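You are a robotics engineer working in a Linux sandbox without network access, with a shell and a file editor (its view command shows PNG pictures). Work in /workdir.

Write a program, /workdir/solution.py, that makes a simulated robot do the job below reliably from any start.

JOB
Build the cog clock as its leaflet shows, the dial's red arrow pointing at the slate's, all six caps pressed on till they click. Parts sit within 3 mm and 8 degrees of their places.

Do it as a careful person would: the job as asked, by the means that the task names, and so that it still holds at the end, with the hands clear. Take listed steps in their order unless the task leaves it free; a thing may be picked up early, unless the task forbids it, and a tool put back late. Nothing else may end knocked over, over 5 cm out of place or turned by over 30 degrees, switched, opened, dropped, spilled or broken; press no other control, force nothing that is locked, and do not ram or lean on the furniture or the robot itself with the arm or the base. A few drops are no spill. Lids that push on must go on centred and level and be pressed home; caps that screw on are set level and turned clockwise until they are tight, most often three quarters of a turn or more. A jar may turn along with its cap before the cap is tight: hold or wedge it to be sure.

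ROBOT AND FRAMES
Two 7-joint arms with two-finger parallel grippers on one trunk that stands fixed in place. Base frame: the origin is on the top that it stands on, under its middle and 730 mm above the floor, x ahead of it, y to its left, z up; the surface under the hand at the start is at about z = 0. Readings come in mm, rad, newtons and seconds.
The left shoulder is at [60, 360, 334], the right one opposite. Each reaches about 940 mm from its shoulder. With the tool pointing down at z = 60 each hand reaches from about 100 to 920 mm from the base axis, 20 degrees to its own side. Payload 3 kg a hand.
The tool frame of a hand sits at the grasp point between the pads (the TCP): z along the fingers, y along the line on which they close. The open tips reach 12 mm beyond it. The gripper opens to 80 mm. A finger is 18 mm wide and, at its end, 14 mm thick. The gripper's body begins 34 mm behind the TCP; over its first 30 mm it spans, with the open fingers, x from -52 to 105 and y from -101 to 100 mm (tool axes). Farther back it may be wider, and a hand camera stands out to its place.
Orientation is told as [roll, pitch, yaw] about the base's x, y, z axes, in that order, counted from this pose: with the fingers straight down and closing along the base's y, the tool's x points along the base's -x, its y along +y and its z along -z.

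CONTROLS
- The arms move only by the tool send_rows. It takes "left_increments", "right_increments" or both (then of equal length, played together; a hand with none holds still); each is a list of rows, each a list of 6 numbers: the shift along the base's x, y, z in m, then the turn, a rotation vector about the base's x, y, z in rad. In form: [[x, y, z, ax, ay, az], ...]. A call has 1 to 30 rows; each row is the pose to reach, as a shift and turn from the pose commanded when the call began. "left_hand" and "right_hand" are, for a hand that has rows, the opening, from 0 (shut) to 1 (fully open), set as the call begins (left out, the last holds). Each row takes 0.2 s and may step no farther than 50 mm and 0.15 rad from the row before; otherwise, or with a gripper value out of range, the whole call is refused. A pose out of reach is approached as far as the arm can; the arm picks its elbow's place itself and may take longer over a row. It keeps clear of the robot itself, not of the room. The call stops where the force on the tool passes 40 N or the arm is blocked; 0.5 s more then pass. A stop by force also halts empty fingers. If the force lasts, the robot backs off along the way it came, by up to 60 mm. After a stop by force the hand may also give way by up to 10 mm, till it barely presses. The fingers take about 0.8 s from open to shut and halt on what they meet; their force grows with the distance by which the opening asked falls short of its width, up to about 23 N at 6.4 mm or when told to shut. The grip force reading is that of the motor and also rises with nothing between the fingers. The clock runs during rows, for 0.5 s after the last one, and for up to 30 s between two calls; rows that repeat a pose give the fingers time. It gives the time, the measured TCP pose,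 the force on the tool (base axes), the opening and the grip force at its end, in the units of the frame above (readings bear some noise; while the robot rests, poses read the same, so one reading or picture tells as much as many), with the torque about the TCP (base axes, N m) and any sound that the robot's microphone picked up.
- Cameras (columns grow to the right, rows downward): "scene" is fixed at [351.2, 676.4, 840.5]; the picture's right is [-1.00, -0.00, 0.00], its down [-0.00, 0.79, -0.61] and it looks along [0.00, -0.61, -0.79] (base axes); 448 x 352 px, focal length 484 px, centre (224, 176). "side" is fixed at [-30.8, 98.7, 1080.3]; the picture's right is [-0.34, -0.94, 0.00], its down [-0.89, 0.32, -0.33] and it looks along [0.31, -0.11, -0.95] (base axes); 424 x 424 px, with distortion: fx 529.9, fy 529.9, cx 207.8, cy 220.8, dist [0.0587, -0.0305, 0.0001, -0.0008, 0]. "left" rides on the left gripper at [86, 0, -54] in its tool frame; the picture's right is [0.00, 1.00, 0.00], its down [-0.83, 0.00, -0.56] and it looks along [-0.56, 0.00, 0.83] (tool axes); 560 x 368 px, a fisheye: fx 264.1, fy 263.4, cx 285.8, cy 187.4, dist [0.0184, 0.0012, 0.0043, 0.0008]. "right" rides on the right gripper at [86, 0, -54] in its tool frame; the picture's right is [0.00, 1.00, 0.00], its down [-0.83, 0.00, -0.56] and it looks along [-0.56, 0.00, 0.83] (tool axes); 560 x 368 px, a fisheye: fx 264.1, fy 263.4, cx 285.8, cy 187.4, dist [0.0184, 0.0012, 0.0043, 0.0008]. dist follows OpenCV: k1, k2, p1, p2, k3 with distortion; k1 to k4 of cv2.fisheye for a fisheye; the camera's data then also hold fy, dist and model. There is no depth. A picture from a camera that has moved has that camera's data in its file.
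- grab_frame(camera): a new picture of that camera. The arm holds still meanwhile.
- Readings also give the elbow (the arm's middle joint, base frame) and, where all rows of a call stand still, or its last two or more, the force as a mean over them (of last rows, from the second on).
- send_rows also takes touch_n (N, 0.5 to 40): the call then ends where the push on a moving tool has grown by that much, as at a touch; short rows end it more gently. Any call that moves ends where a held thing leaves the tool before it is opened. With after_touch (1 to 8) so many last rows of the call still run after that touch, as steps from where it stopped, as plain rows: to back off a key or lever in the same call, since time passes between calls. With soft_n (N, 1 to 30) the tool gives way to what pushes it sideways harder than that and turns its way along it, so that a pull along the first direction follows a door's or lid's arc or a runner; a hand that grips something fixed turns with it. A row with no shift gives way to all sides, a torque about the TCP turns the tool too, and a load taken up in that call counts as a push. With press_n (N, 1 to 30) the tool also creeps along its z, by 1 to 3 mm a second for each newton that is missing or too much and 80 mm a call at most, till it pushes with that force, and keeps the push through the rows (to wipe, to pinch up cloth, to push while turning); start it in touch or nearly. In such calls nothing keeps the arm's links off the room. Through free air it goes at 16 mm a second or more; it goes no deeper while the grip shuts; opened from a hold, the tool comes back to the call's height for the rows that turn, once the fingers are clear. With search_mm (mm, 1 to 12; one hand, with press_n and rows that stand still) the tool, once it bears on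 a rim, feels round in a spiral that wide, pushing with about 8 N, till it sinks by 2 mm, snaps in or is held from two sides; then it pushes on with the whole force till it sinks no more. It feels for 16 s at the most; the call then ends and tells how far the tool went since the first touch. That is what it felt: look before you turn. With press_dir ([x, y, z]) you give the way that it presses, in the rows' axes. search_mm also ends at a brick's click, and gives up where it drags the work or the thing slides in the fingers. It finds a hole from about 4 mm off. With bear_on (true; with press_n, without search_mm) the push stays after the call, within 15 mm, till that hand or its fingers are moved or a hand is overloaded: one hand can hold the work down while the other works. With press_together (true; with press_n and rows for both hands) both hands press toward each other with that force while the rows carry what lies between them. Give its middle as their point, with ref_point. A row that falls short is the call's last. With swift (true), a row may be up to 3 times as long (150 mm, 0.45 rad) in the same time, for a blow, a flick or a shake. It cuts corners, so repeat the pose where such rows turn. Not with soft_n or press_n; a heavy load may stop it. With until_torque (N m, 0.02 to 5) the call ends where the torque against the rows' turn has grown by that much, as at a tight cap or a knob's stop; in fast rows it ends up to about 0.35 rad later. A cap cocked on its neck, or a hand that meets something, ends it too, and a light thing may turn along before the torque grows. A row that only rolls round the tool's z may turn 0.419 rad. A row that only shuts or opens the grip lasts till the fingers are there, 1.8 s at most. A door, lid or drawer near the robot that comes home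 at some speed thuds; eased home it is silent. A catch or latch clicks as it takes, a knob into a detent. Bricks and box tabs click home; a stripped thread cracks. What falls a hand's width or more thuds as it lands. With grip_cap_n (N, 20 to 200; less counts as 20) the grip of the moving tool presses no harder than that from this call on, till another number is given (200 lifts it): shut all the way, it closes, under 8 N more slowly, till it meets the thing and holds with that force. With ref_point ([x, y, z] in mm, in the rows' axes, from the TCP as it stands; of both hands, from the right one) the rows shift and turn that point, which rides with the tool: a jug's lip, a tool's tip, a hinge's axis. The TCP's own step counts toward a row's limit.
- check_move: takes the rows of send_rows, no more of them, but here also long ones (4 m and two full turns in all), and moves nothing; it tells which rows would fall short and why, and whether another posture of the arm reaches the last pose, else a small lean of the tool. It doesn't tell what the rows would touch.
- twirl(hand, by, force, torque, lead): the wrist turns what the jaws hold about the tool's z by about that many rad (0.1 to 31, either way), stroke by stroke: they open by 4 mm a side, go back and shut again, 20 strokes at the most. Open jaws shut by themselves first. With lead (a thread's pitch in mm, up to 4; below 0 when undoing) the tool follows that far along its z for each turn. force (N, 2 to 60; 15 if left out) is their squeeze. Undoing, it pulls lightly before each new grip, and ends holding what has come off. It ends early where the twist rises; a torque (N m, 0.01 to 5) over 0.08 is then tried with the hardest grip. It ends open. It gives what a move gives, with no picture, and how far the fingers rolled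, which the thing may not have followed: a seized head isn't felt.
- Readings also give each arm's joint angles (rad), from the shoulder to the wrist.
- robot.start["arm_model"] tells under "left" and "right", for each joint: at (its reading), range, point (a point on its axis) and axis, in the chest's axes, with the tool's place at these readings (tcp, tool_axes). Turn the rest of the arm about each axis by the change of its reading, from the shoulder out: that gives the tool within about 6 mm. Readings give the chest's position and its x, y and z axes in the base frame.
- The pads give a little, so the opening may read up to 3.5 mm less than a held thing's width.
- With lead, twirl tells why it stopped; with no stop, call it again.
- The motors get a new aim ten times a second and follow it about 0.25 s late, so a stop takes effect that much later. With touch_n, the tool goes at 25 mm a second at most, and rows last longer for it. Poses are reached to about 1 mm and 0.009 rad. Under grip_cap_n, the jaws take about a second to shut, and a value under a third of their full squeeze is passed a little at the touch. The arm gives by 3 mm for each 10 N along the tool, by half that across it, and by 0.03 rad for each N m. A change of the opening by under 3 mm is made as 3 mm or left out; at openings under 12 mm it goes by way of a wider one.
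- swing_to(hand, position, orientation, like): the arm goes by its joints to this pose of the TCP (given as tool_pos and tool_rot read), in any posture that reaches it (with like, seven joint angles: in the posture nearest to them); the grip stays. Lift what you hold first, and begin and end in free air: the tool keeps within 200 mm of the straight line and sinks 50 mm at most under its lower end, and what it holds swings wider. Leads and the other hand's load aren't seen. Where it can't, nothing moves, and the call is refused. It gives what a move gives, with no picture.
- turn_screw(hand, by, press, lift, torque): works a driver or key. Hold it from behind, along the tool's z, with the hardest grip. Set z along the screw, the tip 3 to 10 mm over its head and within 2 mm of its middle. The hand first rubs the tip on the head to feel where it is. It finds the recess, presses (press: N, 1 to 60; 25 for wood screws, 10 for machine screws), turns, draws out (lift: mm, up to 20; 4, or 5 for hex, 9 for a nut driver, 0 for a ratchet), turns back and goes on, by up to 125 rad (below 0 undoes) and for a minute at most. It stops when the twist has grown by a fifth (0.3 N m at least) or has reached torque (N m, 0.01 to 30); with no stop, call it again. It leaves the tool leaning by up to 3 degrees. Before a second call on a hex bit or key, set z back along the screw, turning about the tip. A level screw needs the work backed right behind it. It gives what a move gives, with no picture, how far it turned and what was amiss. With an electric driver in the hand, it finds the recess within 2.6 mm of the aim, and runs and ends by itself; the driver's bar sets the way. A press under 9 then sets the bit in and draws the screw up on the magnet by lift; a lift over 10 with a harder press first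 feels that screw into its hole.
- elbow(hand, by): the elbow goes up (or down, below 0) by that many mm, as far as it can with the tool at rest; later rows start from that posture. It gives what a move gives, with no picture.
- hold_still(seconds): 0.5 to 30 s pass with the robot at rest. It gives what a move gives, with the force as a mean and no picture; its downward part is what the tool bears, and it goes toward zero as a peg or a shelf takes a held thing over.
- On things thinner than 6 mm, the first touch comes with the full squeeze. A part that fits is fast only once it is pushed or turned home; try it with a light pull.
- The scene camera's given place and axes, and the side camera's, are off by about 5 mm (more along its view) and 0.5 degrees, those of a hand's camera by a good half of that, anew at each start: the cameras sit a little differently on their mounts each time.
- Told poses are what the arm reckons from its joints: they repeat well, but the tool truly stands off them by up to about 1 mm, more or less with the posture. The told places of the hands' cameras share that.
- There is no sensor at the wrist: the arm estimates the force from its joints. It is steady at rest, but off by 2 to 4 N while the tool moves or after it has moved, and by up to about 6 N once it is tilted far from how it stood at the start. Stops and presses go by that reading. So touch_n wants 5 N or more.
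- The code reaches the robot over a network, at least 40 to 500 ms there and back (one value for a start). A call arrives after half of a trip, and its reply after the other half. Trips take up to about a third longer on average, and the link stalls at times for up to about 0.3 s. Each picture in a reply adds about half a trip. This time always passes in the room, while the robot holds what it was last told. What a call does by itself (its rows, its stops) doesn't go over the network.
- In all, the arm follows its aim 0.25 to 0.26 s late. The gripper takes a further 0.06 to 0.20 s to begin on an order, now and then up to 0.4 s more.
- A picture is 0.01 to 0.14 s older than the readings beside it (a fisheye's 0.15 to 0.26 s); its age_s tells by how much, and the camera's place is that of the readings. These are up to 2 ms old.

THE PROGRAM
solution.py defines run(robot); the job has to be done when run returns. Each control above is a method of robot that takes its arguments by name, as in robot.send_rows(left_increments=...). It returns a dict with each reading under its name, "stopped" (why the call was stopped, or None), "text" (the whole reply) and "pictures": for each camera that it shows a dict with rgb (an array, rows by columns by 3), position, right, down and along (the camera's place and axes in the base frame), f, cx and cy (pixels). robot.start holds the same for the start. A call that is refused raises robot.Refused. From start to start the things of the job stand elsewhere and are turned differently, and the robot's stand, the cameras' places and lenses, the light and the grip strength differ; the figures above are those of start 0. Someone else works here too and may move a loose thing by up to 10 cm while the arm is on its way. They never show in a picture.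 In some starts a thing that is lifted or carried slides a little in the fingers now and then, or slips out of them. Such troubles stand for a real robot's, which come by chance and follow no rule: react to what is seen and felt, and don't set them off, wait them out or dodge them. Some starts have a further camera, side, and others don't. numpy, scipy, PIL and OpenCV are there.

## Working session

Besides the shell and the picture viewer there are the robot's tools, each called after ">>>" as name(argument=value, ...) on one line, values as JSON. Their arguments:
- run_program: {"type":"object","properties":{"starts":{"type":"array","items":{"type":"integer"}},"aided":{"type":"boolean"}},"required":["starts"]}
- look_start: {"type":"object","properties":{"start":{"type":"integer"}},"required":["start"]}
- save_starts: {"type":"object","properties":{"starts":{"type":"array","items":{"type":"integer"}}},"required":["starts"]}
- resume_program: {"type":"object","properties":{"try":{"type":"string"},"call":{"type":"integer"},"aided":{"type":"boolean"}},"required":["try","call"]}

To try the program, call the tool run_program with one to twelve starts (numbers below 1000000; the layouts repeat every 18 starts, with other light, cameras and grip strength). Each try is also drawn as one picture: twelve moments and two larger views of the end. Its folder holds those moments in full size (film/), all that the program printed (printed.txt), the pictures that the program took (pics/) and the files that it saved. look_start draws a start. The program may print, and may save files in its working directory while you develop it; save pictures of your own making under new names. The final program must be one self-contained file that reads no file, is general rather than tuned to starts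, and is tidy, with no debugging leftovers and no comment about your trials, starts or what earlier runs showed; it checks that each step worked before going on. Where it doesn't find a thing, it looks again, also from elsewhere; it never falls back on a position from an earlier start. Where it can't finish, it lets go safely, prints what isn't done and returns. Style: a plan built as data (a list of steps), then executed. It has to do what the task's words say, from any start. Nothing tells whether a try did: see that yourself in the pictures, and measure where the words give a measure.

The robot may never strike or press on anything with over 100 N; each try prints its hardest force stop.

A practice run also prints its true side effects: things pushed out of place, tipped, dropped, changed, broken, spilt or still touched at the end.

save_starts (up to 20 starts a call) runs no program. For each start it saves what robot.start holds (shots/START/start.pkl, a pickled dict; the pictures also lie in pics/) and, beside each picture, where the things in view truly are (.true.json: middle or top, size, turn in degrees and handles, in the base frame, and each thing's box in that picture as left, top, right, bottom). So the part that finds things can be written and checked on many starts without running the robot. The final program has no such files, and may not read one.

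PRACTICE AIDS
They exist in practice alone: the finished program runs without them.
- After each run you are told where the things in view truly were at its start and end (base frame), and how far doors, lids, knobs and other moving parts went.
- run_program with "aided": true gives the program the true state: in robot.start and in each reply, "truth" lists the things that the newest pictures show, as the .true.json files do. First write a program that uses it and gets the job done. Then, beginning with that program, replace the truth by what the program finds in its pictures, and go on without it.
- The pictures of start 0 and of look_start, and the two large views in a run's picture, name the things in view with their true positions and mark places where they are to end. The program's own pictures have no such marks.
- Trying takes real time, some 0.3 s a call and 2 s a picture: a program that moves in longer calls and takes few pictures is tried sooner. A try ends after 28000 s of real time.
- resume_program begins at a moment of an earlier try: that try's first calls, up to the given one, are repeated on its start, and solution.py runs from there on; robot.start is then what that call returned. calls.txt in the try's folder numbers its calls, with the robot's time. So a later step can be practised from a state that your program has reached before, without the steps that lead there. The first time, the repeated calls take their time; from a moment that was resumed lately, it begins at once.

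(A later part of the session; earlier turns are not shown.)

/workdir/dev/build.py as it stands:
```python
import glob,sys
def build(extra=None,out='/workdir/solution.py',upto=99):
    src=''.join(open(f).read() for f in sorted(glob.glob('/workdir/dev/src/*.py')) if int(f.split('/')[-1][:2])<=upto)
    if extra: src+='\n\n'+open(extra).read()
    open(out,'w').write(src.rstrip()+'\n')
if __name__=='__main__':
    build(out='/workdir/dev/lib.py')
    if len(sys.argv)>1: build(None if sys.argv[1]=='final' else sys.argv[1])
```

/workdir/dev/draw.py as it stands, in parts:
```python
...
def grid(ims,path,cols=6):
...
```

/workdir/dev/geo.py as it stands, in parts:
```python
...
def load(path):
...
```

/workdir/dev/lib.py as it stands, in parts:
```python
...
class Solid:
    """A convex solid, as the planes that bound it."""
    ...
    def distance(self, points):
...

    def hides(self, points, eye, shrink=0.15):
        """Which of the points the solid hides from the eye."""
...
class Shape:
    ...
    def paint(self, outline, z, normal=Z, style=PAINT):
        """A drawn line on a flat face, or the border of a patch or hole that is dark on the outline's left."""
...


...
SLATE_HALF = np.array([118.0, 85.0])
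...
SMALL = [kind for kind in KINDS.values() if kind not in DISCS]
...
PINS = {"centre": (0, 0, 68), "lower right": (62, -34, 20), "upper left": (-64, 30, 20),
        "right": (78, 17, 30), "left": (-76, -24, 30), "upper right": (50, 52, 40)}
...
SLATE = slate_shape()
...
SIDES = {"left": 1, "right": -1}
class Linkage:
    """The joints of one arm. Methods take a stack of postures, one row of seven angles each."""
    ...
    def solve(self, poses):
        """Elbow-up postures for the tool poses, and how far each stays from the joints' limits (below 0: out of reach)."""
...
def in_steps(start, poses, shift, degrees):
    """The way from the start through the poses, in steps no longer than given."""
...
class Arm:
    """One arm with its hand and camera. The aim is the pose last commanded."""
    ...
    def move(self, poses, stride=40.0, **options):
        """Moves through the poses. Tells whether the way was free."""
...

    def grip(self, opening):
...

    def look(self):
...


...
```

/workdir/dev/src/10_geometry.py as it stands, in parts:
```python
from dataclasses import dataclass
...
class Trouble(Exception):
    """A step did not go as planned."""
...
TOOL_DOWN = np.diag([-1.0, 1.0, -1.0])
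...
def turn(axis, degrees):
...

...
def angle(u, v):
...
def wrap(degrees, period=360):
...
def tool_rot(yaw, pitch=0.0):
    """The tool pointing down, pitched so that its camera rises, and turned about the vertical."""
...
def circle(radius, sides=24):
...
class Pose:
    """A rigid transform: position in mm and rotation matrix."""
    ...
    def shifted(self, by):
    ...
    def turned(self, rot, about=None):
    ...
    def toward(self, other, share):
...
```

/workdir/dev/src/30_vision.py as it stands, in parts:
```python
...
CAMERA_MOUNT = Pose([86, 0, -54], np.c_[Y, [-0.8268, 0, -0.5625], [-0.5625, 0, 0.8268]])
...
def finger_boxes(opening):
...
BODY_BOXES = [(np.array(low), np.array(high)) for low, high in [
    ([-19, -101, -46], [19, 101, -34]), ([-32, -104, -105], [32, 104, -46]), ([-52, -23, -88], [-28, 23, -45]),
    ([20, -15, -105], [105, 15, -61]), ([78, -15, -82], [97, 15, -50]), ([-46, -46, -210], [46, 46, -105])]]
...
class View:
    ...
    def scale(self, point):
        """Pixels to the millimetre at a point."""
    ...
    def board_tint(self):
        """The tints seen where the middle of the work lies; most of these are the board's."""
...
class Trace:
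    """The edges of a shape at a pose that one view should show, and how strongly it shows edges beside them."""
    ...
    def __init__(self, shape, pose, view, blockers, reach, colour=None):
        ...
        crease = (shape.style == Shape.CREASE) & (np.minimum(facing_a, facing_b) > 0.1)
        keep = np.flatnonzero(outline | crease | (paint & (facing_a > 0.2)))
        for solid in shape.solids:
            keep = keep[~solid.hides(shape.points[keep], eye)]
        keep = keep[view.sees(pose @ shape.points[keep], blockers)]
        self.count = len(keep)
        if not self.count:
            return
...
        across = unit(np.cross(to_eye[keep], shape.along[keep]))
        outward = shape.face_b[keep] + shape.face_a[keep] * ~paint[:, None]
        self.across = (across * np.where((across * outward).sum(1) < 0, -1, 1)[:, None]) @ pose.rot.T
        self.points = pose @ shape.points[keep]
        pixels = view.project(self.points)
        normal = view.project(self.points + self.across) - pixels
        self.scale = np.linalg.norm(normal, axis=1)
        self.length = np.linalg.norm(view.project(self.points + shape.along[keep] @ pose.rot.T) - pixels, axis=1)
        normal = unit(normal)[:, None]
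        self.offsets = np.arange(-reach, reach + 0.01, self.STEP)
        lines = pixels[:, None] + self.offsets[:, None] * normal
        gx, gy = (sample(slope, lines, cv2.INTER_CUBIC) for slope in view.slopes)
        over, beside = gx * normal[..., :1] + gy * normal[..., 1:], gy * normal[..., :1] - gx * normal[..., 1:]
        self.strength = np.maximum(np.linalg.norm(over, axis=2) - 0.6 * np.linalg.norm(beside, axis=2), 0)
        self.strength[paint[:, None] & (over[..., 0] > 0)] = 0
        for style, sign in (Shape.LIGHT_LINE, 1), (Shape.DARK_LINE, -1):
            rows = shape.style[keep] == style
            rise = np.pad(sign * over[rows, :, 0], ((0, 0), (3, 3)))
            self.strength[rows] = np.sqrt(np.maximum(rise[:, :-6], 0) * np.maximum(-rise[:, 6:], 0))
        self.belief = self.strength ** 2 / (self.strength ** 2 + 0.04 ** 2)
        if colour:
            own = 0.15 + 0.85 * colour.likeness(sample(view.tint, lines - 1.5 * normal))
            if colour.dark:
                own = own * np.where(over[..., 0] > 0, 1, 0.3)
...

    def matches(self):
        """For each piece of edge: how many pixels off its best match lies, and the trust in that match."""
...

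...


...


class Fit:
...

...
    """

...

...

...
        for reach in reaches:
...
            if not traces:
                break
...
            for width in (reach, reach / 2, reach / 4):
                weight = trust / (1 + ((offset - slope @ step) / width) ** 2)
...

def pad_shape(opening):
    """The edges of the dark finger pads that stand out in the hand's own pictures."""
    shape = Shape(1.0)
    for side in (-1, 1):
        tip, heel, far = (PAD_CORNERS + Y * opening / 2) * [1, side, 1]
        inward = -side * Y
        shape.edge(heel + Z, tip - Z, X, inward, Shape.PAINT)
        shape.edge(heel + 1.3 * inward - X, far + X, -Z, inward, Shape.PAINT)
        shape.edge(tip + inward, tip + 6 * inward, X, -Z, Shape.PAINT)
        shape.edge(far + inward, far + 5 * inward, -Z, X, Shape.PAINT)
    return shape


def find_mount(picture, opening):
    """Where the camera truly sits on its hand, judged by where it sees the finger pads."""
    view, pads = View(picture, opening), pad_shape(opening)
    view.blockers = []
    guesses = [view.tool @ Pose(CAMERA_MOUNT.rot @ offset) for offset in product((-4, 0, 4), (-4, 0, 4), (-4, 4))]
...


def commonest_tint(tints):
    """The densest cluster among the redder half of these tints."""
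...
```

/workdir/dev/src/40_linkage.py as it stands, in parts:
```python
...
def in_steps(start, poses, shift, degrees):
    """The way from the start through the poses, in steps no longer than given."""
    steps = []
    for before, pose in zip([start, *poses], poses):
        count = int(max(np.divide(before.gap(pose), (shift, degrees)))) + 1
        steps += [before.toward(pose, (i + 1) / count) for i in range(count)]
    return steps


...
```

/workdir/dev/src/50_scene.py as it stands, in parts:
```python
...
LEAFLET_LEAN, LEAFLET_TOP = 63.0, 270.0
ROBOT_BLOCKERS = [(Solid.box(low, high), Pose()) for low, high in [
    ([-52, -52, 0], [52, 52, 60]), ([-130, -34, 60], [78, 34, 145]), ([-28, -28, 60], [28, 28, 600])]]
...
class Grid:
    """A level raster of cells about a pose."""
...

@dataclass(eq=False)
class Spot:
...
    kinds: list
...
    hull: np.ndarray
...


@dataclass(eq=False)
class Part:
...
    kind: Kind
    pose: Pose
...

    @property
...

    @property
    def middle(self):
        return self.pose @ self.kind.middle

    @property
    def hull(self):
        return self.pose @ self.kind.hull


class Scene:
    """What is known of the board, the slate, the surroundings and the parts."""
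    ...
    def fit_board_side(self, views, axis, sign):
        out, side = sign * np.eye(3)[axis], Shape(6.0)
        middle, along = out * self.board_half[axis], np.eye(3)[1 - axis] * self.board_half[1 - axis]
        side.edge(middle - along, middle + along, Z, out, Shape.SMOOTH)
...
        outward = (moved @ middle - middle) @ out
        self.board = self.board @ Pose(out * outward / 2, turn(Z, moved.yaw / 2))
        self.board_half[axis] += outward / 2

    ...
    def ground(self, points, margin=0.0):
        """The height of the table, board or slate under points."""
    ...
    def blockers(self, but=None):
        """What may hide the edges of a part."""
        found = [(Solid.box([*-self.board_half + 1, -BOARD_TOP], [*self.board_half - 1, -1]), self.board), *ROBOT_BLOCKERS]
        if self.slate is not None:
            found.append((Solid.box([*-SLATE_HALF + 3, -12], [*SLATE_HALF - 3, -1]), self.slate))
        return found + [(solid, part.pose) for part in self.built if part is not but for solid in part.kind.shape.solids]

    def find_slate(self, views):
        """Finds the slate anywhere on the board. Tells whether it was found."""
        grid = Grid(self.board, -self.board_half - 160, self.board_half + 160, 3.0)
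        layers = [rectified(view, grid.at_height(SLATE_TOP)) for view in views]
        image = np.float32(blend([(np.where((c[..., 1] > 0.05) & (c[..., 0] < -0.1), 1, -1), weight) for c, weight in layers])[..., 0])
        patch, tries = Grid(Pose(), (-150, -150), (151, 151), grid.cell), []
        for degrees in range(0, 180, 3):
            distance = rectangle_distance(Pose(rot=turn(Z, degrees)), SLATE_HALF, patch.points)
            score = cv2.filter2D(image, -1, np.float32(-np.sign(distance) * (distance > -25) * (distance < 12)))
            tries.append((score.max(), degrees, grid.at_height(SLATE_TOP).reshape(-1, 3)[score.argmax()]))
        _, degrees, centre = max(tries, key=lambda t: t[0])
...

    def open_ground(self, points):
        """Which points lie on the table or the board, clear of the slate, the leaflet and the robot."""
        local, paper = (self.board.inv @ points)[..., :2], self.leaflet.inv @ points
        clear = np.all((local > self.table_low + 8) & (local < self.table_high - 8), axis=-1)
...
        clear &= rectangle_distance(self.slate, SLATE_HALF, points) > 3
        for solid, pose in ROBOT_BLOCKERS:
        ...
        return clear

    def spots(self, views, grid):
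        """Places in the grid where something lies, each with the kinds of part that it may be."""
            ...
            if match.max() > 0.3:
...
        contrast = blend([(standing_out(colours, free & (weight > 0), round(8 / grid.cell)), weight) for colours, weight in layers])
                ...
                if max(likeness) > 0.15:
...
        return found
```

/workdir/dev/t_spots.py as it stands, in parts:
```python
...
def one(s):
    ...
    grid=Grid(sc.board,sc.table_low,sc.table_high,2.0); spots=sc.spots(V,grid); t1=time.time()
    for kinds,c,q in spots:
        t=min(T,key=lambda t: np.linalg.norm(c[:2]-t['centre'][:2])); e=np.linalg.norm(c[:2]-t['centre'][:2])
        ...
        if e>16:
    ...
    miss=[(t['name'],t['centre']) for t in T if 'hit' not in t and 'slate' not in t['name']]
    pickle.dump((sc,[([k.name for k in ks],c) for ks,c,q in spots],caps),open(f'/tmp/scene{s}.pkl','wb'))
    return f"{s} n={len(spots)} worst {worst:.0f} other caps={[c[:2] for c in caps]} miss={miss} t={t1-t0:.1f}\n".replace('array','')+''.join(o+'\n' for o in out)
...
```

```bash
cd /workdir && python - <<'EOF'
s=open('dev/src/30_vision.py').read()
a=s.index('FREE = np.eye(6)'); b=s.index('def pad_shape(')
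s=s[:a]+'''def freedom(shifts=(), turns=()):
    """The ways in which a fit may move a pose: each vector's length is the likely shift in mm or turn in degrees."""
    return np.transpose([np.r_[v, 0, 0, 0] for v in shifts] + [np.r_[0, 0, 0, np.radians(v)] for v in turns])


FREE = freedom(5 * np.eye(3), 15 * np.eye(3))
FLAT = freedom([5 * X, 5 * Y], [30 * Z])


class Fit:
    """A shape that is moved, within its freedom, till its edges lie on edges in the views.

    Each view may stand off its told place by the play. Net is the length of edge found less a toll on the
    length sought, and share is the part of the outline that was found.
    """

    def __init__(self, shape, pose, views, ways=FREE, blockers=(), colour=None, play=0.0):
        self.shape, self.pose, self.views, self.ways = shape, pose, views, ways
        self.blockers, self.colour, self.play = blockers, colour, play
        self.moved = np.zeros(ways.shape[1] + 3 * len(views))
        self.net = self.share = 0.0

    def traces(self, reach):
        nudges = self.play * self.moved[self.ways.shape[1]:].reshape(-1, 3)
        traces = [Trace(self.shape, self.pose.shifted(nudge), view, self.blockers, reach, self.colour) for view, nudge in zip(self.views, nudges)]
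        return {i: trace for i, trace in enumerate(traces) if trace.count}

    def refine(self, *reaches):
        """One round for each reach, the distance in pixels within which edges are sought."""
        for reach in reaches:
            traces, pivot = self.traces(reach), self.pose @ self.shape.points.mean(axis=0)
            if not traces:
                break
            slope = np.vstack([t.scale[:, None] * np.c_[np.c_[t.across, np.cross(t.points - pivot, t.across)] @ self.ways,
                               np.kron(np.eye(len(self.views))[i], self.play * t.across)] for i, t in traces.items()])
            offset, trust = np.hstack([trace.matches() for trace in traces.values()])
            trust = trust * np.hstack([t.length * np.where(t.firm, 1, 0.4) for t in traces.values()]) / 8
            step = np.zeros_like(self.moved)
            for width in (reach, reach / 2, reach / 4):
                weight = trust / (1 + ((offset - slope @ step) / width) ** 2)
                step = np.linalg.solve(np.eye(len(step)) + slope.T @ (slope * weight[:, None]), slope.T @ (weight * offset) - self.moved)
            self.moved = self.moved + step
            change = self.ways @ step[:self.ways.shape[1]]
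            self.pose = self.pose.turned(Rotation.from_rotvec(change[3:]).as_matrix(), pivot).shifted(change[:3])
        return self

    def judge(self, slack=0.8):
        net = found = sought = 0.0
        for trace in self.traces(max(2.5, 2 * slack)).values():
            offset, trust = trace.matches()
            match = trust * np.exp(-0.5 * (offset / slack) ** 2)
            net += trace.length @ np.where(trace.firm, match - 0.4, 0.6 * (match - 0.25))
            found += trace.length[trace.firm] @ match[trace.firm]
            sought += trace.length[trace.firm].sum()
        self.net, self.share = net, found / (sought + 5)
        return self


def best_fit(fits, rounds):
    """Refines the fits by rounds of (reaches, number to keep) and returns the one that the views bear out best."""
    for reaches, keep in rounds:
        fits = sorted((fit.refine(*reaches).judge(0.3 * reaches[-1] + 0.2) for fit in fits), key=lambda fit: -fit.net)[:keep]
    return fits[0]


'''+s[b:]
s=s.replace('''    fits = [fit(pads, guess, [view], (8, 6, 4, 3, 2, 2), freedom=SHIFT) for guess in guesses]
    best = max(fits, key=lambda pose: agreement(pads, pose, [view])[0])
    return CAMERA_MOUNT.shifted(-(view.tool.inv @ best).pos)
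''','''    best = best_fit([Fit(pads, guess, [view], freedom(20 * np.eye(3))) for guess in guesses], [((8, 6, 4, 3, 2, 2), 1)])
    return CAMERA_MOUNT.shifted(-(view.tool.inv @ best.pose).pos)
''')
s=s.replace('''        self.outline, self.paint = outline[keep], paint[keep]
''','''        outline, paint = outline[keep], paint[keep]
        self.firm = outline | paint
''').replace("* ~self.paint[:, None]","* ~paint[:, None]").replace("self.strength[self.paint[:, None]","self.strength[paint[:, None]").replace("self.belief[self.outline] *= own[self.outline]","self.belief[outline] *= own[outline]")
open('dev/src/30_vision.py','w').write(s)

s=open('dev/src/50_scene.py').read()
s=s.replace('''        freedom = np.c_[np.r_[self.board.rot @ out, 0, 0, 0], FREE[:, 5]][:, :2 - axis]
        moved = self.board.inv @ fit(side, self.board, views, (6, 4, 3), ROBOT_BLOCKERS, freedom=freedom)
''','''        ways = freedom([10 * self.board.rot @ out], [2 * Z][axis:])
        moved = self.board.inv @ Fit(side, self.board, views, ways, ROBOT_BLOCKERS).refine(6, 4, 3).pose
''')
s=s.replace('''        poses = [fit(SLATE, Pose(centre, self.board.rot @ turn(Z, degrees + half)), views, (8, 6, 4, 3, 2), freedom=FLAT) for half in (0, 180)]
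        best = max(poses, key=lambda pose: agreement(SLATE, pose, views, slack=1.2)[0])
        found = agreement(SLATE, best, views, slack=1.2)[1] > 0.35
        if found:
            self.slate = best
        return found
''','''        fits = [Fit(SLATE, Pose(centre, self.board.rot @ turn(Z, degrees + half)), views, FLAT, play=1) for half in (0, 180)]
        best = best_fit(fits, [((8, 6, 4, 3, 3), 1)])
        if best.share > 0.35:
            self.slate = best.pose
        return best.share > 0.35
''')
s=s.replace('''@dataclass(eq=False)
class Part:
    kind: Kind
    pose: Pose

    @property
    def middle(self):
        return self.pose @ self.kind.middle

    @property
    def hull(self):
        return self.pose @ self.kind.hull
''','''@dataclass(eq=False)
class Spot:
    """Something that lies about and has not been seen from close by: the kinds that it may be, and the room it takes."""
    kinds: list
    middle: np.ndarray
    hull: np.ndarray
    weight: float


@dataclass(eq=False)
class Part:
    """A part whose kind and pose are known."""
    kind: Kind
    pose: Pose
    weight = 1.0

    @property
    def kinds(self):
        return [self.kind]

    @property
    def middle(self):
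        return self.pose @ self.kind.middle

    @property
    def hull(self):
        return self.pose @ self.kind.hull
''')
s=s.replace('''        clear &= (paper[..., 0] < -3) | (paper[..., 1] < self.leaflet_span[0] - 3) | (paper[..., 1] > self.leaflet_span[1] + 3)
''','''        beside = np.maximum(self.leaflet_span[0] - paper[..., 1], paper[..., 1] - self.leaflet_span[1])
        clear &= (paper[..., 0] < -3) | (beside > 10 + paper[..., 0])
''')
s=s.replace('''                found.append(([kind], centre, match.max()))
''','''                found.append(Spot([kind], centre, kind.hull + centre - 5 * Z, 1.0))
''').replace("free &= ~grid.near(centre, radius + 5)","free &= ~grid.near(centre, radius + 8)")
a=s.index('                    found.append(([kind for kind, like'); b=s.index('        return found\n',a)
s=s[:a]+'''                    kinds, cells = [kind for kind, like in zip(SMALL, likeness) if like > 0.7 * max(likeness)], points[blob]
                    hull = np.vstack([cells[::2] + Z * (z - 5) for z in np.arange(max(kind.height for kind in kinds), 0, -8)])
                    weight = max(likeness) * min(1, len(cells) * grid.cell ** 2 / 150)
                    found.append(Spot(kinds, points[core].mean(axis=0), hull, weight))
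'''+s[b:]
a=s.index('    def resting_poses('); b=s.index('    def open_ground(')
s=s[:a]+s[b:]
open('dev/src/50_scene.py','w').write(s)
EOF
cat > dev/src/60_room.py <<'EOF'
# ---------------------------------------------------------------- keeping clear


def hand_boxes(opening):
    return np.array(finger_boxes(opening) + BODY_BOXES)


def box_points(boxes, spacing):
    """Points along the edges of boxes."""
    points = []
    for low, high in boxes:
        lattice = np.array(list(product(*(np.linspace(a, b, int((b - a) / spacing) + 2) for a, b in zip(low, high)))))
        points.append(lattice[((lattice == low) | (lattice == high)).sum(axis=1) >= 2])
    return np.vstack(points)


@cache
def hand_points(opening):
    return box_points(hand_boxes(opening), 45)


def placed(poses, points):
    """The points as each of the poses carries them."""
    return np.einsum("nij,kj->nki", [pose.rot for pose in poses], points) + np.array([pose.pos for pose in poses])[:, None]


def solids_gap(solids, points):
    return np.min([solid.distance(pose.inv @ points) for solid, pose in solids], axis=0)


def outline_points(pose, half):
    corners = np.c_[half * [[1, 1], [-1, 1], [-1, -1], [1, -1]], [0] * 4]
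    return pose @ np.vstack([np.linspace(a, b, int(np.linalg.norm(b - a) / 6)) for a, b in zip(corners, np.roll(corners, 1, axis=0))])


class Room:
    """What a hand has to keep clear of: the ground, walls and leaflet, and things as points with margins."""

    def __init__(self, scene, aim=None):
        self.ground = scene.ground
        face = np.array([-np.sin(np.radians(LEAFLET_LEAN)), 0, np.cos(np.radians(LEAFLET_LEAN))])
        low, high = scene.leaflet_span
        leaflet = Solid([face, Z, -Y, Y], [6 * face, LEAFLET_TOP * Z, (low - 10) * Y, (high + 10) * Y])
        walls = [Solid([Y], [scene.table_low[1] * Y]), Solid([-X], [scene.table_high[0] * X])]
        self.solids = [(leaflet, scene.leaflet)] + [(wall, scene.board) for wall in walls]
        pins = np.vstack([np.linspace([x, y, 0], [x, y, height], height // 4) for x, y, height in PINS.values()])
        clouds = [(outline_points(scene.board, scene.board_half + 1), 0), (outline_points(scene.slate, SLATE_HALF + 1), 0),
                  (scene.slate @ (pins - 2.5 * Z), 2.5), *((part.hull, 0) for part in scene.built),
                  *((thing.hull, 0 if thing is aim else 1.5) for thing in scene.loose)]
        self.points = np.vstack([points for points, _ in clouds])
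        self.margins = np.concatenate([[margin] * len(points) for points, margin in clouds])

    def floor_gaps(self, poses, points):
        """For each pose: how far the points that it carries stay above the ground."""
        points = placed(poses, points)
        return (points[..., 2] - self.ground(points, 1.5)).min(axis=1)

    def wall_gaps(self, poses, balls):
        """For each pose: how far the hand and the balls of the arm stay from the walls and the leaflet."""
        hand = solids_gap(self.solids, placed(poses, hand_points(80))).min(axis=1)
        return np.minimum(hand, (solids_gap(self.solids, balls) - Linkage.RADII).min(axis=1))

    def thing_gap(self, pose, boxes, frame=Pose(), limit=25.0):
        """How far boxes, given in a frame on the tool, stay from the things."""
        points = (pose @ frame).inv @ self.points
        near = np.all((points > boxes[:, 0].min(axis=0) - limit) & (points < boxes[:, 1].max(axis=0) + limit), axis=1)
        beyond = np.maximum(boxes[:, 0] - points[near, None], points[near, None] - boxes[:, 1])
        gaps = np.linalg.norm(np.maximum(beyond, 0), axis=-1) + np.minimum(beyond.max(axis=-1), 0)
        return (gaps - self.margins[near, None]).min(initial=limit)

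    def gap(self, poses, opening, load=None):
        """How far the hand, and the load in it, stay from the ground and the things in all of these poses."""
        gaps = [self.floor_gaps(poses, hand_points(opening)).min()] + [self.thing_gap(pose, hand_boxes(opening)) for pose in poses]
        if load:
            box = np.array([[load.kind.hull.min(axis=0), load.kind.hull.max(axis=0)]])
            gaps += [self.floor_gaps(poses, load.hull[::5]).min()] + [self.thing_gap(pose, box, load.pose) for pose in poses]
        return min(gaps)


def robot_gaps(poses):
    """For each pose: how far the hand stays from the robot's post and the feet of its arms."""
    return solids_gap(ROBOT_BLOCKERS, placed(poses, hand_points(24))).min(axis=1)


def strain(arm, room, poses):
    """For each pose: a cost that grows as the arm nears its limits, the robot or the walls; infinite past them."""
    postures, slack = arm.linkage.solve(poses)
    balls = arm.linkage.balls(postures)
    hand, walls = robot_gaps(poses), room.wall_gaps(poses, balls)
    links = (solids_gap(ROBOT_BLOCKERS, balls[:, 2:]) - Linkage.RADII[2:]).min(axis=1)
    cost = 60 * np.maximum(0.45 - slack, 0) + 1.5 * np.maximum(45 - hand, 0) + 0.5 * np.maximum(40 - links, 0) + np.maximum(30 - walls, 0)
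    return np.where((slack > 0.01) & (hand > 15) & (links > -15) & (walls > 8), cost, np.inf)


def routes(arm, room, goal):
    """Free ways to the goal, low ones first: up to some height, across as the joints would swing, and down."""
    opening = round(arm.opening)
    end, middle = arm.linkage.solve([goal, Pose([380, 100 * SIDES[arm.side], 220], TOOL_DOWN)])[0]
    for via in ([arm.posture, end], [arm.posture, np.r_[middle[:6], (arm.posture[6] + end[6]) / 2], end]):
        postures = np.vstack([np.linspace(a, b, int(np.abs(b - a).max() / 0.1) + 2) for a, b in zip(via, via[1:])])
        across = [arm.aim, *arm.linkage.poses(postures)[1:-1], goal]
        line, balls = np.linspace(arm.aim.pos[2], goal.pos[2], len(across)), arm.linkage.balls(postures)
        floors = [height for height in (50, 70, 90, 110, 130, 160, 200, 260) if height > line.min()]
        for heights in [line] + [np.maximum(line, height) for height in floors]:
            way = [Pose([*pose.pos[:2], z], pose.rot) for pose, z in zip(across, heights)]
            if room is None or (room.wall_gaps(way, balls).min() > 4 and room.gap(in_steps(way[0], way, 12, 6), opening, arm.load) > 8):
                yield [way[:1], way, [goal]]
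                break


EOF
sed -i 's/^from dataclasses import dataclass/from dataclasses import dataclass\nfrom functools import cache/' dev/src/10_geometry.py
cat > dev/src/70_builder.py <<'EOF'
# ---------------------------------------------------------------- the work

# Where each camera goes to survey the table: its position, and the tool's yaw and pitch.
SURVEY = {"left": [((420, 280, 330), 0, 34), ((420, 20, 300), 0, 34), ((330, 60, 260), -46, 26), ((190, 150, 330), -90, 34)],
          "right": [((420, -330, 330), 0, 34), ((420, -90, 300), 0, 34), ((330, -100, 260), 46, 26), ((190, -190, 330), 90, 34),
                    ((220, 100, 300), 90, 26)]}


def looking(point, rot, at):
    """The tool pose that has the point at the given place in the tool's frame."""
    return Pose(point - rot @ at, rot)


class Robot:
    """Both arms, with the scene that they work in."""

    def __init__(self, robot):
        self.arms = [Arm(robot, side) for side in SIDES]
        self.scene = self.busy = None

    def room(self, aim=None):
        return Room(self.scene, aim) if self.scene else None

    def travel(self, arm, goal, then=()):
        """Takes the hand to the goal if there is a way there, and on through the later poses. Tells whether there was."""
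        if self.busy and self.busy is not arm:
            self.park()
        for legs in routes(arm, self.room(), goal):
            if arm.reaches([*legs[1], goal, *then]):
                self.busy = arm
                if not all(arm.move(leg) for leg in legs if len(leg) > 1 or arm.aim.gap(leg[0])[0] > 2):
                    raise Trouble(f"the {arm.side} arm was stopped on its way")
                return True
        return False

    def park(self):
        arm = self.busy
        if not self.travel(arm, Pose([340, 390 * SIDES[arm.side], 430], TOOL_DOWN)):
            raise Trouble(f"the {arm.side} arm finds no way back")
        self.busy = None

    def draw_back(self):
        """Brings the open hands up and away from wherever they stood."""
        for arm in self.arms:
            self.busy = arm
            arm.move([Pose([min(arm.pose.pos[0], 450), arm.pose.pos[1], max(arm.pose.pos[2], 330)], arm.pose.rot)], **{arm.side + "_hand": 1})
            self.park()

    def go_to_best(self, options, arms, aim=None):
        """Goes to the first pose of the cheapest option (cost, poses, check) that an arm can follow and whose check holds."""
        room, ends = self.room(aim), [poses[-1] for _, poses, _ in options]
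        ranked = []
        for arm in arms if options else ():
            detour = [0.03 * arm.aim.gap(end)[1] if arm is self.busy else 8 for end in ends]
            astray = [0.05 * max(0, -SIDES[arm.side] * end.pos[1]) for end in ends]
            costs = strain(arm, room, ends) + detour + astray + [cost for cost, _, _ in options]
            ranked += [(cost, i, arm) for i, cost in enumerate(costs) if np.isfinite(cost)]
        refusals = 0
        for _, i, arm in sorted(ranked, key=lambda entry: entry[:2]):
            _, poses, check = options[i]
            if refusals < 40 and check(arm):
                if self.travel(arm, poses[0], poses[1:]):
                    return arm, i
                refusals += 1
        return None, None

    def survey(self):
        """Pictures of the whole table."""
        views = []
        for arm in self.arms:
            own = []
            for position, yaw, pitch in SURVEY[arm.side]:
                if self.travel(arm, looking(np.array(position), tool_rot(yaw, pitch), CAMERA_MOUNT.pos)):
                    own.append(arm.look())
            if own and not self.scene:
                arm.board_tint = commonest_tint(np.vstack([view.board_tint() for view in own]))
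                for view in own:
                    view.tint -= arm.board_tint
            views += own
        return views

    def close_look(self, point, earlier=()):
        """A picture of the point from close by, and from another side than the earlier ones."""
        room, blockers, options = self.room(), self.scene.blockers(), []
        for yaw, pitch, (cost, at) in product(range(0, 360, 20), (0, 25, 48), [(0, (10, 0, 62)), (8, (60, 0, 80)), (20, (40, 0, 135))]):
            pose = looking(point, tool_rot(yaw, pitch), at)
            eye = pose @ CAMERA_MOUNT.pos
            alike = sum(max(0, 50 - angle(eye - point, view.pose.pos - point)) for view in earlier)
            hidden = sum(solid.hides(frame.inv @ (point + np.c_[circle(9, 6), [-3] * 6]), frame.inv @ eye).mean() for solid, frame in blockers[:10])
            options.append((cost + 0.15 * pitch + alike + 40 * hidden, [pose], lambda arm, pose=pose: room.gap([pose], 80) > 10))
        arm, _ = self.go_to_best(options, self.arms)
        if not arm:
            raise Trouble("no hand can look there")
        if arm.opening < 60:
            arm.grip(80)
        return arm.look()


EOF
cat > dev/gather.py <<'EOF'
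class Spy:
    def __init__(s,robot): s.r=robot; s.start=robot.start; s.Refused=robot.Refused; s.truth={}; s.pics=[]; s.n=0; s.f=open('log.txt','w')
    def log(s,*a): print(*a,file=s.f,flush=True)
    def __getattr__(s,name):
        def call(**k):
            o=getattr(s.r,name)(**k); s.n+=1
            if name=='grab_frame': s.pics.append((s.n,o.get('truth')))
            if o.get('stopped') or (name=='check_move' and 'fall short' in o['text']): s.log(s.n,name,o.get('stopped') or o['text'][:170])
            return o
        return call
def run(robot):
    import pickle,time
    robot=Spy(robot); r=Robot(robot); r.draw_back(); V=r.survey()
    sc=Scene(V); sc.find_slate(V); r.scene=sc
    sc.loose=sc.spots(V,Grid(sc.board,sc.table_low,sc.table_high,2.0))
    out=[]; fails=0
    for spot in sorted(sc.loose,key=lambda s:-s.middle[1]):
        if spot.weight<0.3: continue
        vs=[]; rec=[]; t0=time.process_time()
        try:
            for i in range(2):
                vs.append(r.close_look(spot.middle,vs)); rec.append((robot.pics[-1],r.busy.side,r.busy.opening))
        except Trouble as e: robot.log('TROUBLE',e); fails+=1
        robot.log([k.name for k in spot.kinds],spot.middle.round(),[(x[1],round(v.tool.tilt),round(np.linalg.norm(v.pose.pos-spot.middle))) for x,v in zip(rec,vs)],round(time.process_time()-t0,1))
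        out.append(([k.name for k in spot.kinds],spot.middle,spot.weight,rec))
    P=lambda p:(p.pos,p.rot)
    pickle.dump(dict(spots=out,arms={a.side:(a.mount.pos,a.board_tint) for a in r.arms},scene={k:(P(v) if isinstance(v,Pose) else v) for k,v in vars(sc).items() if k not in('loose','built')}),open('looks.pkl','wb'))
    print('spots',len(out),'fails',fails)
EOF
python dev/build.py dev/gather.py && python -c "
import sys; sys.path.insert(0,'dev'); import lib; print(len(lib.hand_points(80)))" && sed -i 's/for kinds,c,q in spots:/for kinds,c,q in [(p.kinds,p.middle,p.weight) for p in spots]:/; s/\[(\[k.name for k in ks\],c) for ks,c,q in spots\]/spots/' dev/t_spots.py && rm -f /tmp/mount*.pkl && python dev/t_spots.py 1 9 10 13 | cut -c1-200
```

```text
184
1 n=19 worst 5 other caps=[([  55., -169.]), ([ 150., -215.]), ([298., 247.]), ([ 512., -352.])] miss=[] t=5.8
9 n=18 worst 8 other caps=[([-26., 208.]), ([  50., -127.]), ([ 152., -301.])] miss=[('minute hand', [173.0, -52.0, 17.0])] t=5.9
  EXTRA ['short spacer', 'hour hand', 'minute hand'] [169. -36.  17.] 0.8226757607806217
10 n=20 worst 5 other caps=[([ 165., -237.]), ([195., 275.]), ([ 226., -224.]), ([ 530., -125.])] miss=[('minute hand', [136.0, -55.0, 5.0])] t=5.2
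  EXTRA ['short spacer', 'hour hand', 'minute hand'] [151. -44.   5.] 0.7825569470882344
  EXTRA ['short spacer', 'hour hand', 'minute hand'] [522. -83.   5.] 0.28878842531756016
13 n=18 worst 4 other caps=[([ 206., -348.]), ([ 215., -298.]), ([244., 217.])] miss=[] t=5.4
```

>>> run_program(starts=[9,13], aided=true)

```text
start 9: the program ran to its end; ended at 381 s after 270 calls; force stops 0; side effects: none; picture: runs/014_start9/film.png
truly, at the start (base frame, mm): slate plaque middle [315.0, 0.0, 52.0], turned -90.0 degrees; big brass wheel middle [330.0, 300.0, 18.0], turned -123.0 degrees; copper wheel middle [402.0, 171.0, 18.0], turned -103.0 degrees; short spacer middle [153.0, 156.0, 17.0], turned -19.0 degrees; big steel wheel middle [457.0, -331.0, 18.0], turned -93.0 degrees; teal wheel middle [427.0, -235.0, 18.0], turned -17.0 degrees; short spacer middle [158.0, 200.0, 17.0], turned -77.0 degrees; small brass wheel middle [315.0, 190.0, 18.0], turned -90.0 degrees; middle spacer middle [131.0, 248.0, 10.0], turned -68.0 degrees; tall spacer middle [103.0, 168.0, 15.0], turned 104.0 degrees; clock dial middle [259.0, -278.0, 18.0], turned 155.0 degrees; hour hand middle [112.0, 46.0, 5.0], turned -128.0 degrees; minute hand middle [173.0, -52.0, 17.0], turned -167.0 degrees; pearl cap middle [63.0, 159.0, 6.0], turned -140.0 degrees; pearl cap middle [187.0, -144.0, 18.0], turned 114.0 degrees; pearl cap middle [-29.0, 111.0, 6.0], turned -106.0 degrees
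truly, at the end (base frame, mm): slate plaque middle [315.0, 0.0, 52.0], turned -90.0 degrees; big brass wheel middle [330.0, 300.0, 18.0], turned -123.0 degrees; copper wheel middle [402.0, 171.0, 18.0], turned -103.0 degrees; short spacer middle [153.0, 156.0, 17.0], turned -19.0 degrees; big steel wheel middle [457.0, -331.0, 18.0], turned -93.0 degrees; teal wheel middle [427.0, -235.0, 18.0], turned -17.0 degrees; short spacer middle [206.0, 279.0, 17.0], turned -71.0 degrees; small brass wheel middle [315.0, 190.0, 18.0], turned -90.0 degrees; middle spacer middle [131.0, 248.0, 10.0], turned -68.0 degrees; tall spacer middle [103.0, 168.0, 15.0], turned 104.0 degrees; clock dial middle [259.0, -278.0, 18.0], turned 155.0 degrees; hour hand middle [112.0, 46.0, 5.0], turned -128.0 degrees; minute hand middle [173.0, -52.0, 17.0], turned -167.0 degrees; pearl cap middle [63.0, 159.0, 6.0], turned -140.0 degrees; pearl cap middle [187.0, -144.0, 18.0], turned 114.0 degrees; pearl cap middle [-29.0, 111.0, 6.0], turned -106.0 degrees
spots 18 fails 0

start 13: the program ran to its end; ended at 329 s after 185 calls; force stops 0; side effects: none; picture: runs/014_start13/film.png
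truly, at the start (base frame, mm): slate plaque middle [371.0, -111.0, 52.0], turned -159.0 degrees; big brass wheel middle [510.0, 204.0, 18.0], turned 94.0 degrees; copper wheel middle [365.0, 195.0, 18.0], turned -172.0 degrees; short spacer middle [200.0, 214.0, 17.0], turned 169.0 degrees; big steel wheel middle [442.0, -364.0, 18.0], turned 86.0 degrees; teal wheel middle [409.0, -279.0, 18.0], turned 177.0 degrees; short spacer middle [99.0, 61.0, 5.0], turned 6.0 degrees; small brass wheel middle [423.0, 59.0, 18.0], turned -57.0 degrees; middle spacer middle [163.0, 96.0, 10.0], turned -59.0 degrees; tall spacer middle [257.0, 304.0, 8.0], turned -4.0 degrees; clock dial middle [335.0, -392.0, 18.0], turned -90.0 degrees; hour hand middle [146.0, -427.0, 5.0], turned 83.0 degrees; minute hand middle [263.0, -500.0, 5.0], turned 146.0 degrees; pearl cap middle [181.0, 34.0, 6.0], turned 72.0 degrees; pearl cap middle [156.0, -177.0, 6.0], turned -134.0 degrees; pearl cap middle [239.0, 175.0, 18.0], turned 159.0 degrees
truly, at the end (base frame, mm): slate plaque middle [371.0, -111.0, 52.0], turned -159.0 degrees; big brass wheel middle [510.0, 204.0, 18.0], turned 94.0 degrees; copper wheel middle [298.0, 199.0, 18.0], turned -169.0 degrees; short spacer middle [200.0, 214.0, 17.0], turned 169.0 degrees; big steel wheel middle [442.0, -364.0, 18.0], turned 86.0 degrees; teal wheel middle [409.0, -279.0, 18.0], turned 177.0 degrees; short spacer middle [99.0, 61.0, 5.0], turned 6.0 degrees; small brass wheel middle [423.0, 59.0, 18.0], turned -57.0 degrees; middle spacer middle [163.0, 96.0, 10.0], turned -59.0 degrees; tall spacer middle [257.0, 304.0, 8.0], turned -4.0 degrees; clock dial middle [335.0, -392.0, 18.0], turned -90.0 degrees; hour hand middle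 [146.0, -427.0, 5.0], turned 83.0 degrees; minute hand middle [263.0, -500.0, 5.0], turned 146.0 degrees; pearl cap middle [181.0, 34.0, 6.0], turned 72.0 degrees; pearl cap middle [156.0, -177.0, 6.0], turned -134.0 degrees; pearl cap middle [239.0, 175.0, 18.0], turned 159.0 degrees
spots 18 fails 0
```

```bash
cd /workdir; for d in $(ls -d runs/* | tail -2); do echo $d; cut -c1-190 $d/log.txt | head -40; done
```

```text
runs/014_start13
['tall spacer'] [257. 305.   5.] [('left', 132, 143), ('right', 180, 141)] 0.7
['cap'] [244. 216.  17.] [('right', 180, 141), ('right', 180, 140)] 0.6
58 check_move right hand would fall short: row 18, 19, 20, 21, 22, 23, 24, 25 (row 18: the arm would meet the robot's body; short by 4.0 mm and 0.157 rad; another posture of the arm re
['short spacer', 'hour hand', 'minute hand'] [199. 212.  17.] [('right', 180, 141), ('right', 180, 141)] 0.6
['big brass wheel'] [510. 202.  17.] [('left', 180, 143), ('left', 180, 142)] 0.6
['copper wheel'] [362. 194.  17.] [('left', 155, 143), ('right', 180, 141)] 0.6
['cap'] [237. 175.  17.] [('right', 180, 141), ('right', 180, 141)] 0.5
['middle spacer'] [160.  96.   5.] [('right', 180, 142), ('right', 132, 141)] 0.6
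['short spacer', 'hour hand', 'minute hand'] [98. 60.  5.] [('right', 132, 140), ('left', 132, 200)] 0.6
['small brass wheel'] [422.  58.  17.] [('left', 180, 142), ('left', 180, 143)] 0.6
['cap'] [177.  33.   5.] [('left', 155, 143), ('left', 132, 143)] 0.6
['cap'] [ 155. -179.    5.] [('left', 155, 143), ('left', 180, 142)] 0.6
['teal wheel'] [ 408. -280.   17.] [('right', 155, 141), ('left', 180, 143)] 0.8
['cap'] [ 216. -298.   17.] [('left', 155, 143), ('right', 132, 196)] 0.8
['cap'] [ 207. -348.   17.] [('right', 132, 141), ('right', 132, 197)] 0.7
['big steel wheel'] [ 440. -366.   17.] [('right', 155, 141), ('right', 180, 141)] 0.6
['dial'] [ 334. -394.   17.] [('right', 132, 140), ('left', 180, 143)] 0.6
['short spacer', 'hour hand', 'minute hand'] [ 153. -429.    5.] [('left', 132, 143), ('right', 132, 197)] 0.7
['short spacer', 'hour hand', 'minute hand'] [ 269. -490.    5.] [('right', 132, 141), ('right', 155, 141)] 0.6
runs/014_start9
['big brass wheel'] [329. 297.  17.] [('left', 132, 136), ('right', 180, 141)] 0.8
['middle spacer'] [129. 251.   5.] [('right', 132, 141), ('right', 132, 141)] 0.6
57 check_move right hand would fall short: row 2, 3, 4, 5, 6, 7, 8, 9, 10, 11, 12, 13, 14, 15, 16, 17, 18, 19 (row 2: the arm would meet the robot's body; short by 15.0 mm and 0.087 ra
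58 check_move right hand would fall short: row 22, 23, 24, 25, 26, 27, 28, 29, 30 (row 22: the arm would meet the other arm; short by 22.0 mm and 0.087 rad; another posture of the arm 
62 check_move left hand would fall short: row 17, 18, 19, 20, 21, 22, 23, 24, 25, 26, 27, 28, 29 (row 17: the arm would meet the robot's body; short by 11.0 mm and 0.035 rad; another p
63 check_move left hand would fall short: row 18, 19, 20, 21, 22, 23, 24, 25, 26, 27, 28, 29, 30 (row 18: the arm would meet the robot's body; short by 22.0 mm and 0.07 rad; another po
64 check_move left hand would fall short: row 18, 19, 20, 21, 22, 23, 24, 25, 26 (row 18: the arm would meet the robot's body; short by 11.0 mm and 0.035 rad; another posture of the ar
65 check_move left hand would fall short: row 19, 20, 21, 22, 23, 24, 25, 26, 27, 28, 29 (row 19: the arm would meet the robot's body; short by 26.0 mm and 0.087 rad; another posture o
66 check_move right hand would fall short: row 17, 18, 19, 20, 21, 22, 23, 24, 25 (row 17: the arm would meet the other arm; short by 9.0 mm and 0.017 rad; another posture of the arm r
67 check_move right hand would fall short: row 20, 21, 22, 23, 24, 25, 26, 27, 28 (row 20: the arm would meet the other arm; short by 33.0 mm and 0.087 rad; another posture of the arm 
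68 check_move left hand would fall short: row 18, 19, 20, 21, 22, 23 (row 18: the arm would meet the robot's body; short by 19.0 mm and 0.07 rad; another posture of the arm reaches the
69 check_move left hand would fall short: row 21, 22, 23, 24, 25, 26, 27 (row 21: the arm would meet the robot's body; short by 7.0 mm and 0.017 rad; another posture of the arm reaches
70 check_move right hand would fall short: row 18, 19, 20, 21, 22, 23, 24 (row 18: the arm would meet the other arm; short by 32.0 mm and 0.087 rad; another posture of the arm reaches 
71 check_move right hand would fall short: row 20, 21, 22, 23, 24, 25, 26 (row 20: the arm would meet the other arm; short by 24.0 mm and 0.07 rad; another posture of the arm reaches t
72 check_move right hand would fall short: row 18, 19, 20, 21, 22, 23, 24, 25 (row 18: the arm would meet the other arm; short by 37.0 mm and 0.122 rad; another posture of the arm reac
73 check_move right hand would fall short: row 20, 21, 22, 23, 24, 25, 26 (row 20: the arm would meet the other arm; short by 41.0 mm and 0.157 rad; another posture of the arm reaches 
74 check_move left hand would fall short: row 18, 19, 20, 21, 22, 23, 24, 25 (row 18: the arm would meet the robot's body; short by 25.0 mm and 0.087 rad; another posture of the arm re
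75 check_move left hand would fall short: row 19, 20, 21, 22, 23, 24, 25, 26, 27, 28 (row 19: the arm would meet the robot's body; short by 31.0 mm and 0.105 rad; another posture of th
80 check_move right hand would fall short: row 3, 4, 5, 6, 7, 8, 9, 10, 11, 12, 13, 14, 15, 16, 17, 18, 19 (row 3: the arm would meet the robot's body; short by 21.0 mm and 0.192 rad; 
81 check_move right hand would fall short: row 20, 21, 22, 23, 24, 25, 26, 27, 28 (row 20: the arm would meet the other arm; short by 24.0 mm and 0.087 rad; another posture of the arm 
85 check_move left hand would fall short: row 17, 18, 19, 20, 21, 22, 23, 24, 25, 26, 27, 28, 29 (row 17: the arm would meet the robot's body; short by 11.0 mm and 0.035 rad; another p
86 check_move left hand would fall short: row 18, 19, 20, 21, 22, 23, 24, 25, 26, 27, 28, 29, 30 (row 18: the arm would meet the robot's body; short by 22.0 mm and 0.07 rad; another po
87 check_move left hand would fall short: row 18, 19, 20, 21, 22, 23, 24, 25, 26 (row 18: the arm would meet the robot's body; short by 11.0 mm and 0.035 rad; another posture of the ar
88 check_move left hand would fall short: row 19, 20, 21, 22, 23, 24, 25, 26, 27, 28, 29 (row 19: the arm would meet the robot's body; short by 26.0 mm and 0.087 rad; another posture o
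89 check_move right hand would fall short: row 16, 17, 18, 19, 20, 21, 22, 23 (row 16: the arm would meet the other arm; short by 42.0 mm and 0.087 rad; another posture of the arm reac
90 check_move right hand would fall short: row 19, 20, 21, 22, 23, 24, 25, 26, 27 (row 19: the arm would meet the other arm; short by 36.0 mm and 0.087 rad; another posture of the arm 
91 check_move right hand would fall short: row 17, 18, 19, 20, 21, 22, 23, 24 (row 17: the arm would meet the other arm; short by 29.0 mm and 0.087 rad; another posture of the arm reac
92 check_move right hand would fall short: row 19, 20, 21, 22, 23, 24, 25 (row 19: the arm would meet the other arm; short by 42.0 mm and 0.175 rad; another posture of the arm reaches 
93 check_move right hand would fall short: row 17, 18, 19, 20, 21, 22, 23 (row 17: the arm would meet the other arm; short by 25.0 mm and 0.07 rad; another posture of the arm reaches t
94 check_move right hand would fall short: row 19, 20, 21, 22, 23, 24, 25 (row 19: the arm would meet the other arm; short by 26.0 mm and 0.07 rad; another posture of the arm reaches t
95 check_move left hand would fall short: row 17, 18, 19, 20, 21, 22, 23, 24, 25, 26, 27 (row 17: the arm would meet the robot's body; short by 32.0 mm and 0.105 rad; another posture o
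96 check_move left hand would fall short: row 19, 20, 21, 22, 23, 24, 25, 26, 27, 28, 29, 30 (row 19: the arm would meet the robot's body; short by 19.0 mm and 0.07 rad; another postur
97 check_move left hand would fall short: row 18, 19, 20, 21, 22, 23, 24, 25 (row 18: the arm would meet the robot's body; short by 25.0 mm and 0.087 rad; another posture of the arm re
98 check_move left hand would fall short: row 19, 20, 21, 22, 23, 24, 25, 26, 27, 28 (row 19: the arm would meet the robot's body; short by 31.0 mm and 0.105 rad; another posture of th
99 check_move right hand would fall short: row 17, 18, 19, 20, 21, 22, 23, 24, 25 (row 17: the arm would meet the other arm; short by 26.0 mm and 0.087 rad; another posture of the arm 
100 check_move right hand would fall short: row 19, 20, 21, 22, 23, 24, 25, 26, 27 (row 19: the arm would meet the other arm; short by 8.0 mm and 0.035 rad; another posture of the arm r
101 check_move right hand would fall short: row 17, 18, 19, 20, 21, 22, 23 (row 17: the arm would meet the other arm; short by 20.0 mm and 0.07 rad; another posture of the arm reaches t
102 check_move right hand would fall short: row 20, 21, 22, 23, 24, 25 (row 20: the arm would meet the other arm; short by 45.0 mm and 0.157 rad; another posture of the arm reaches the 
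103 check_move left hand would fall short: row 18, 19, 20, 21, 22, 23 (row 18: the arm would meet the robot's body; short by 19.0 mm and 0.07 rad; another posture of the arm reaches the
104 check_move left hand would fall short: row 21, 22, 23, 24, 25, 26, 27 (row 21: the arm would meet the robot's body; short by 7.0 mm and 0.017 rad; another posture of the arm reaches
```

```bash
cd /workdir && python - <<'EOF'
s=open('dev/src/60_room.py').read()
a=s.index('def routes(')
s=s[:a]+'''def crossings(arm, goal):
    """Ways to the goal as the joints would swing: directly, with both ends drawn away from the robot, and by the middle."""
    leave, enter = (pose.shifted(X * max(0, 300 - pose.pos[0])) for pose in (arm.aim, goal))
    end, first, last, middle = arm.linkage.solve([goal, leave, enter, Pose([400, 100 * SIDES[arm.side], 220], TOOL_DOWN)])[0]
    first[6] = arm.posture[6] + wrap(first[6] - arm.posture[6], 2 * np.pi)
    middle[6] = (first[6] + last[6]) / 2
    for start, via, finish in (arm.aim, [arm.posture, end], goal), (leave, [first, last], enter), (leave, [first, middle, last], enter):
        postures = np.vstack([np.linspace(a, b, int(np.abs(b - a).max() / 0.1) + 2) for a, b in zip(via, via[1:])])
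        yield in_steps(arm.aim, [arm.aim, start, *arm.linkage.poses(postures)[1:-1], finish, goal], 50, 10)


def routes(arm, room, goal):
    """Free ways to the goal, each as low as it can be: up to some height, across, and down."""
    for across in crossings(arm, goal):
        line = np.linspace(arm.aim.pos[2], goal.pos[2], len(across))
        for floor in [0] + [height for height in (50, 70, 90, 110, 130, 160, 200, 260) if height > line.min()]:
            way = [Pose([*pose.pos[:2], z], pose.rot) for pose, z in zip(across, np.maximum(line, floor))]
            body = robot_gaps(way)
            if body.min() < min(30, body[0], body[-1]) - 2:
                continue
            if room is None or room.passable(arm, way):
                yield way
                break


'''
s=s.replace('''        return min(gaps)

''','''        return min(gaps)

    def passable(self, arm, way):
        return (self.gap(in_steps(way[0], way, 12, 6), round(arm.opening), arm.load) > 8
                and self.wall_gaps(way, arm.linkage.balls(arm.linkage.solve(way)[0])).min() > 4)

''')
s=s.replace("60 * np.maximum(0.45 - slack, 0)","80 * np.maximum(0.28 - slack, 0)")
open('dev/src/60_room.py','w').write(s)
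s=open('dev/src/70_builder.py').read()
s=s.replace('''        for legs in routes(arm, self.room(), goal):
            if arm.reaches([*legs[1], goal, *then]):
                self.busy = arm
                if not all(arm.move(leg) for leg in legs if len(leg) > 1 or arm.aim.gap(leg[0])[0] > 2):
''','''        for way in routes(arm, self.room(), goal):
            if arm.reaches([*way, goal, *then]):
                self.busy = arm
                if not all(arm.move(leg) for leg in (way[:1], way, [goal]) if len(leg) > 1 or arm.aim.gap(leg[0])[0] > 2):
''')
s=s.replace("0.05 * max(0, -SIDES[arm.side] * end.pos[1])","0.03 * max(0, 100 - SIDES[arm.side] * end.pos[1])")
open('dev/src/70_builder.py','w').write(s)
s=open('dev/src/40_linkage.py').read()
s=s.replace('''        count = int(max(np.divide(before.gap(pose), (shift, degrees)))) + 1
        steps += [before.toward(pose, (i + 1) / count) for i in range(count)]
    return steps
''','''        count = int(max(np.divide(before.gap(pose), (shift, degrees))) + 0.999)
        steps += [before.toward(pose, (i + 1) / count) for i in range(count)]
    return steps
''')
open('dev/src/40_linkage.py','w').write(s)
s=open('dev/src/60_room.py').read()
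s=s.replace("yield in_steps(arm.aim, [arm.aim, start, *arm.linkage.poses(postures)[1:-1], finish, goal], 50, 10)","yield [arm.aim, *in_steps(arm.aim, [start, *arm.linkage.poses(postures)[1:-1], finish, goal], 50, 10)]")
s=s.replace("self.gap(in_steps(way[0], way, 12, 6),","self.gap([way[0], *in_steps(way[0], way, 12, 6)],")
open('dev/src/60_room.py','w').write(s)
EOF
python dev/build.py dev/gather.py
```

```text
(no output)
```

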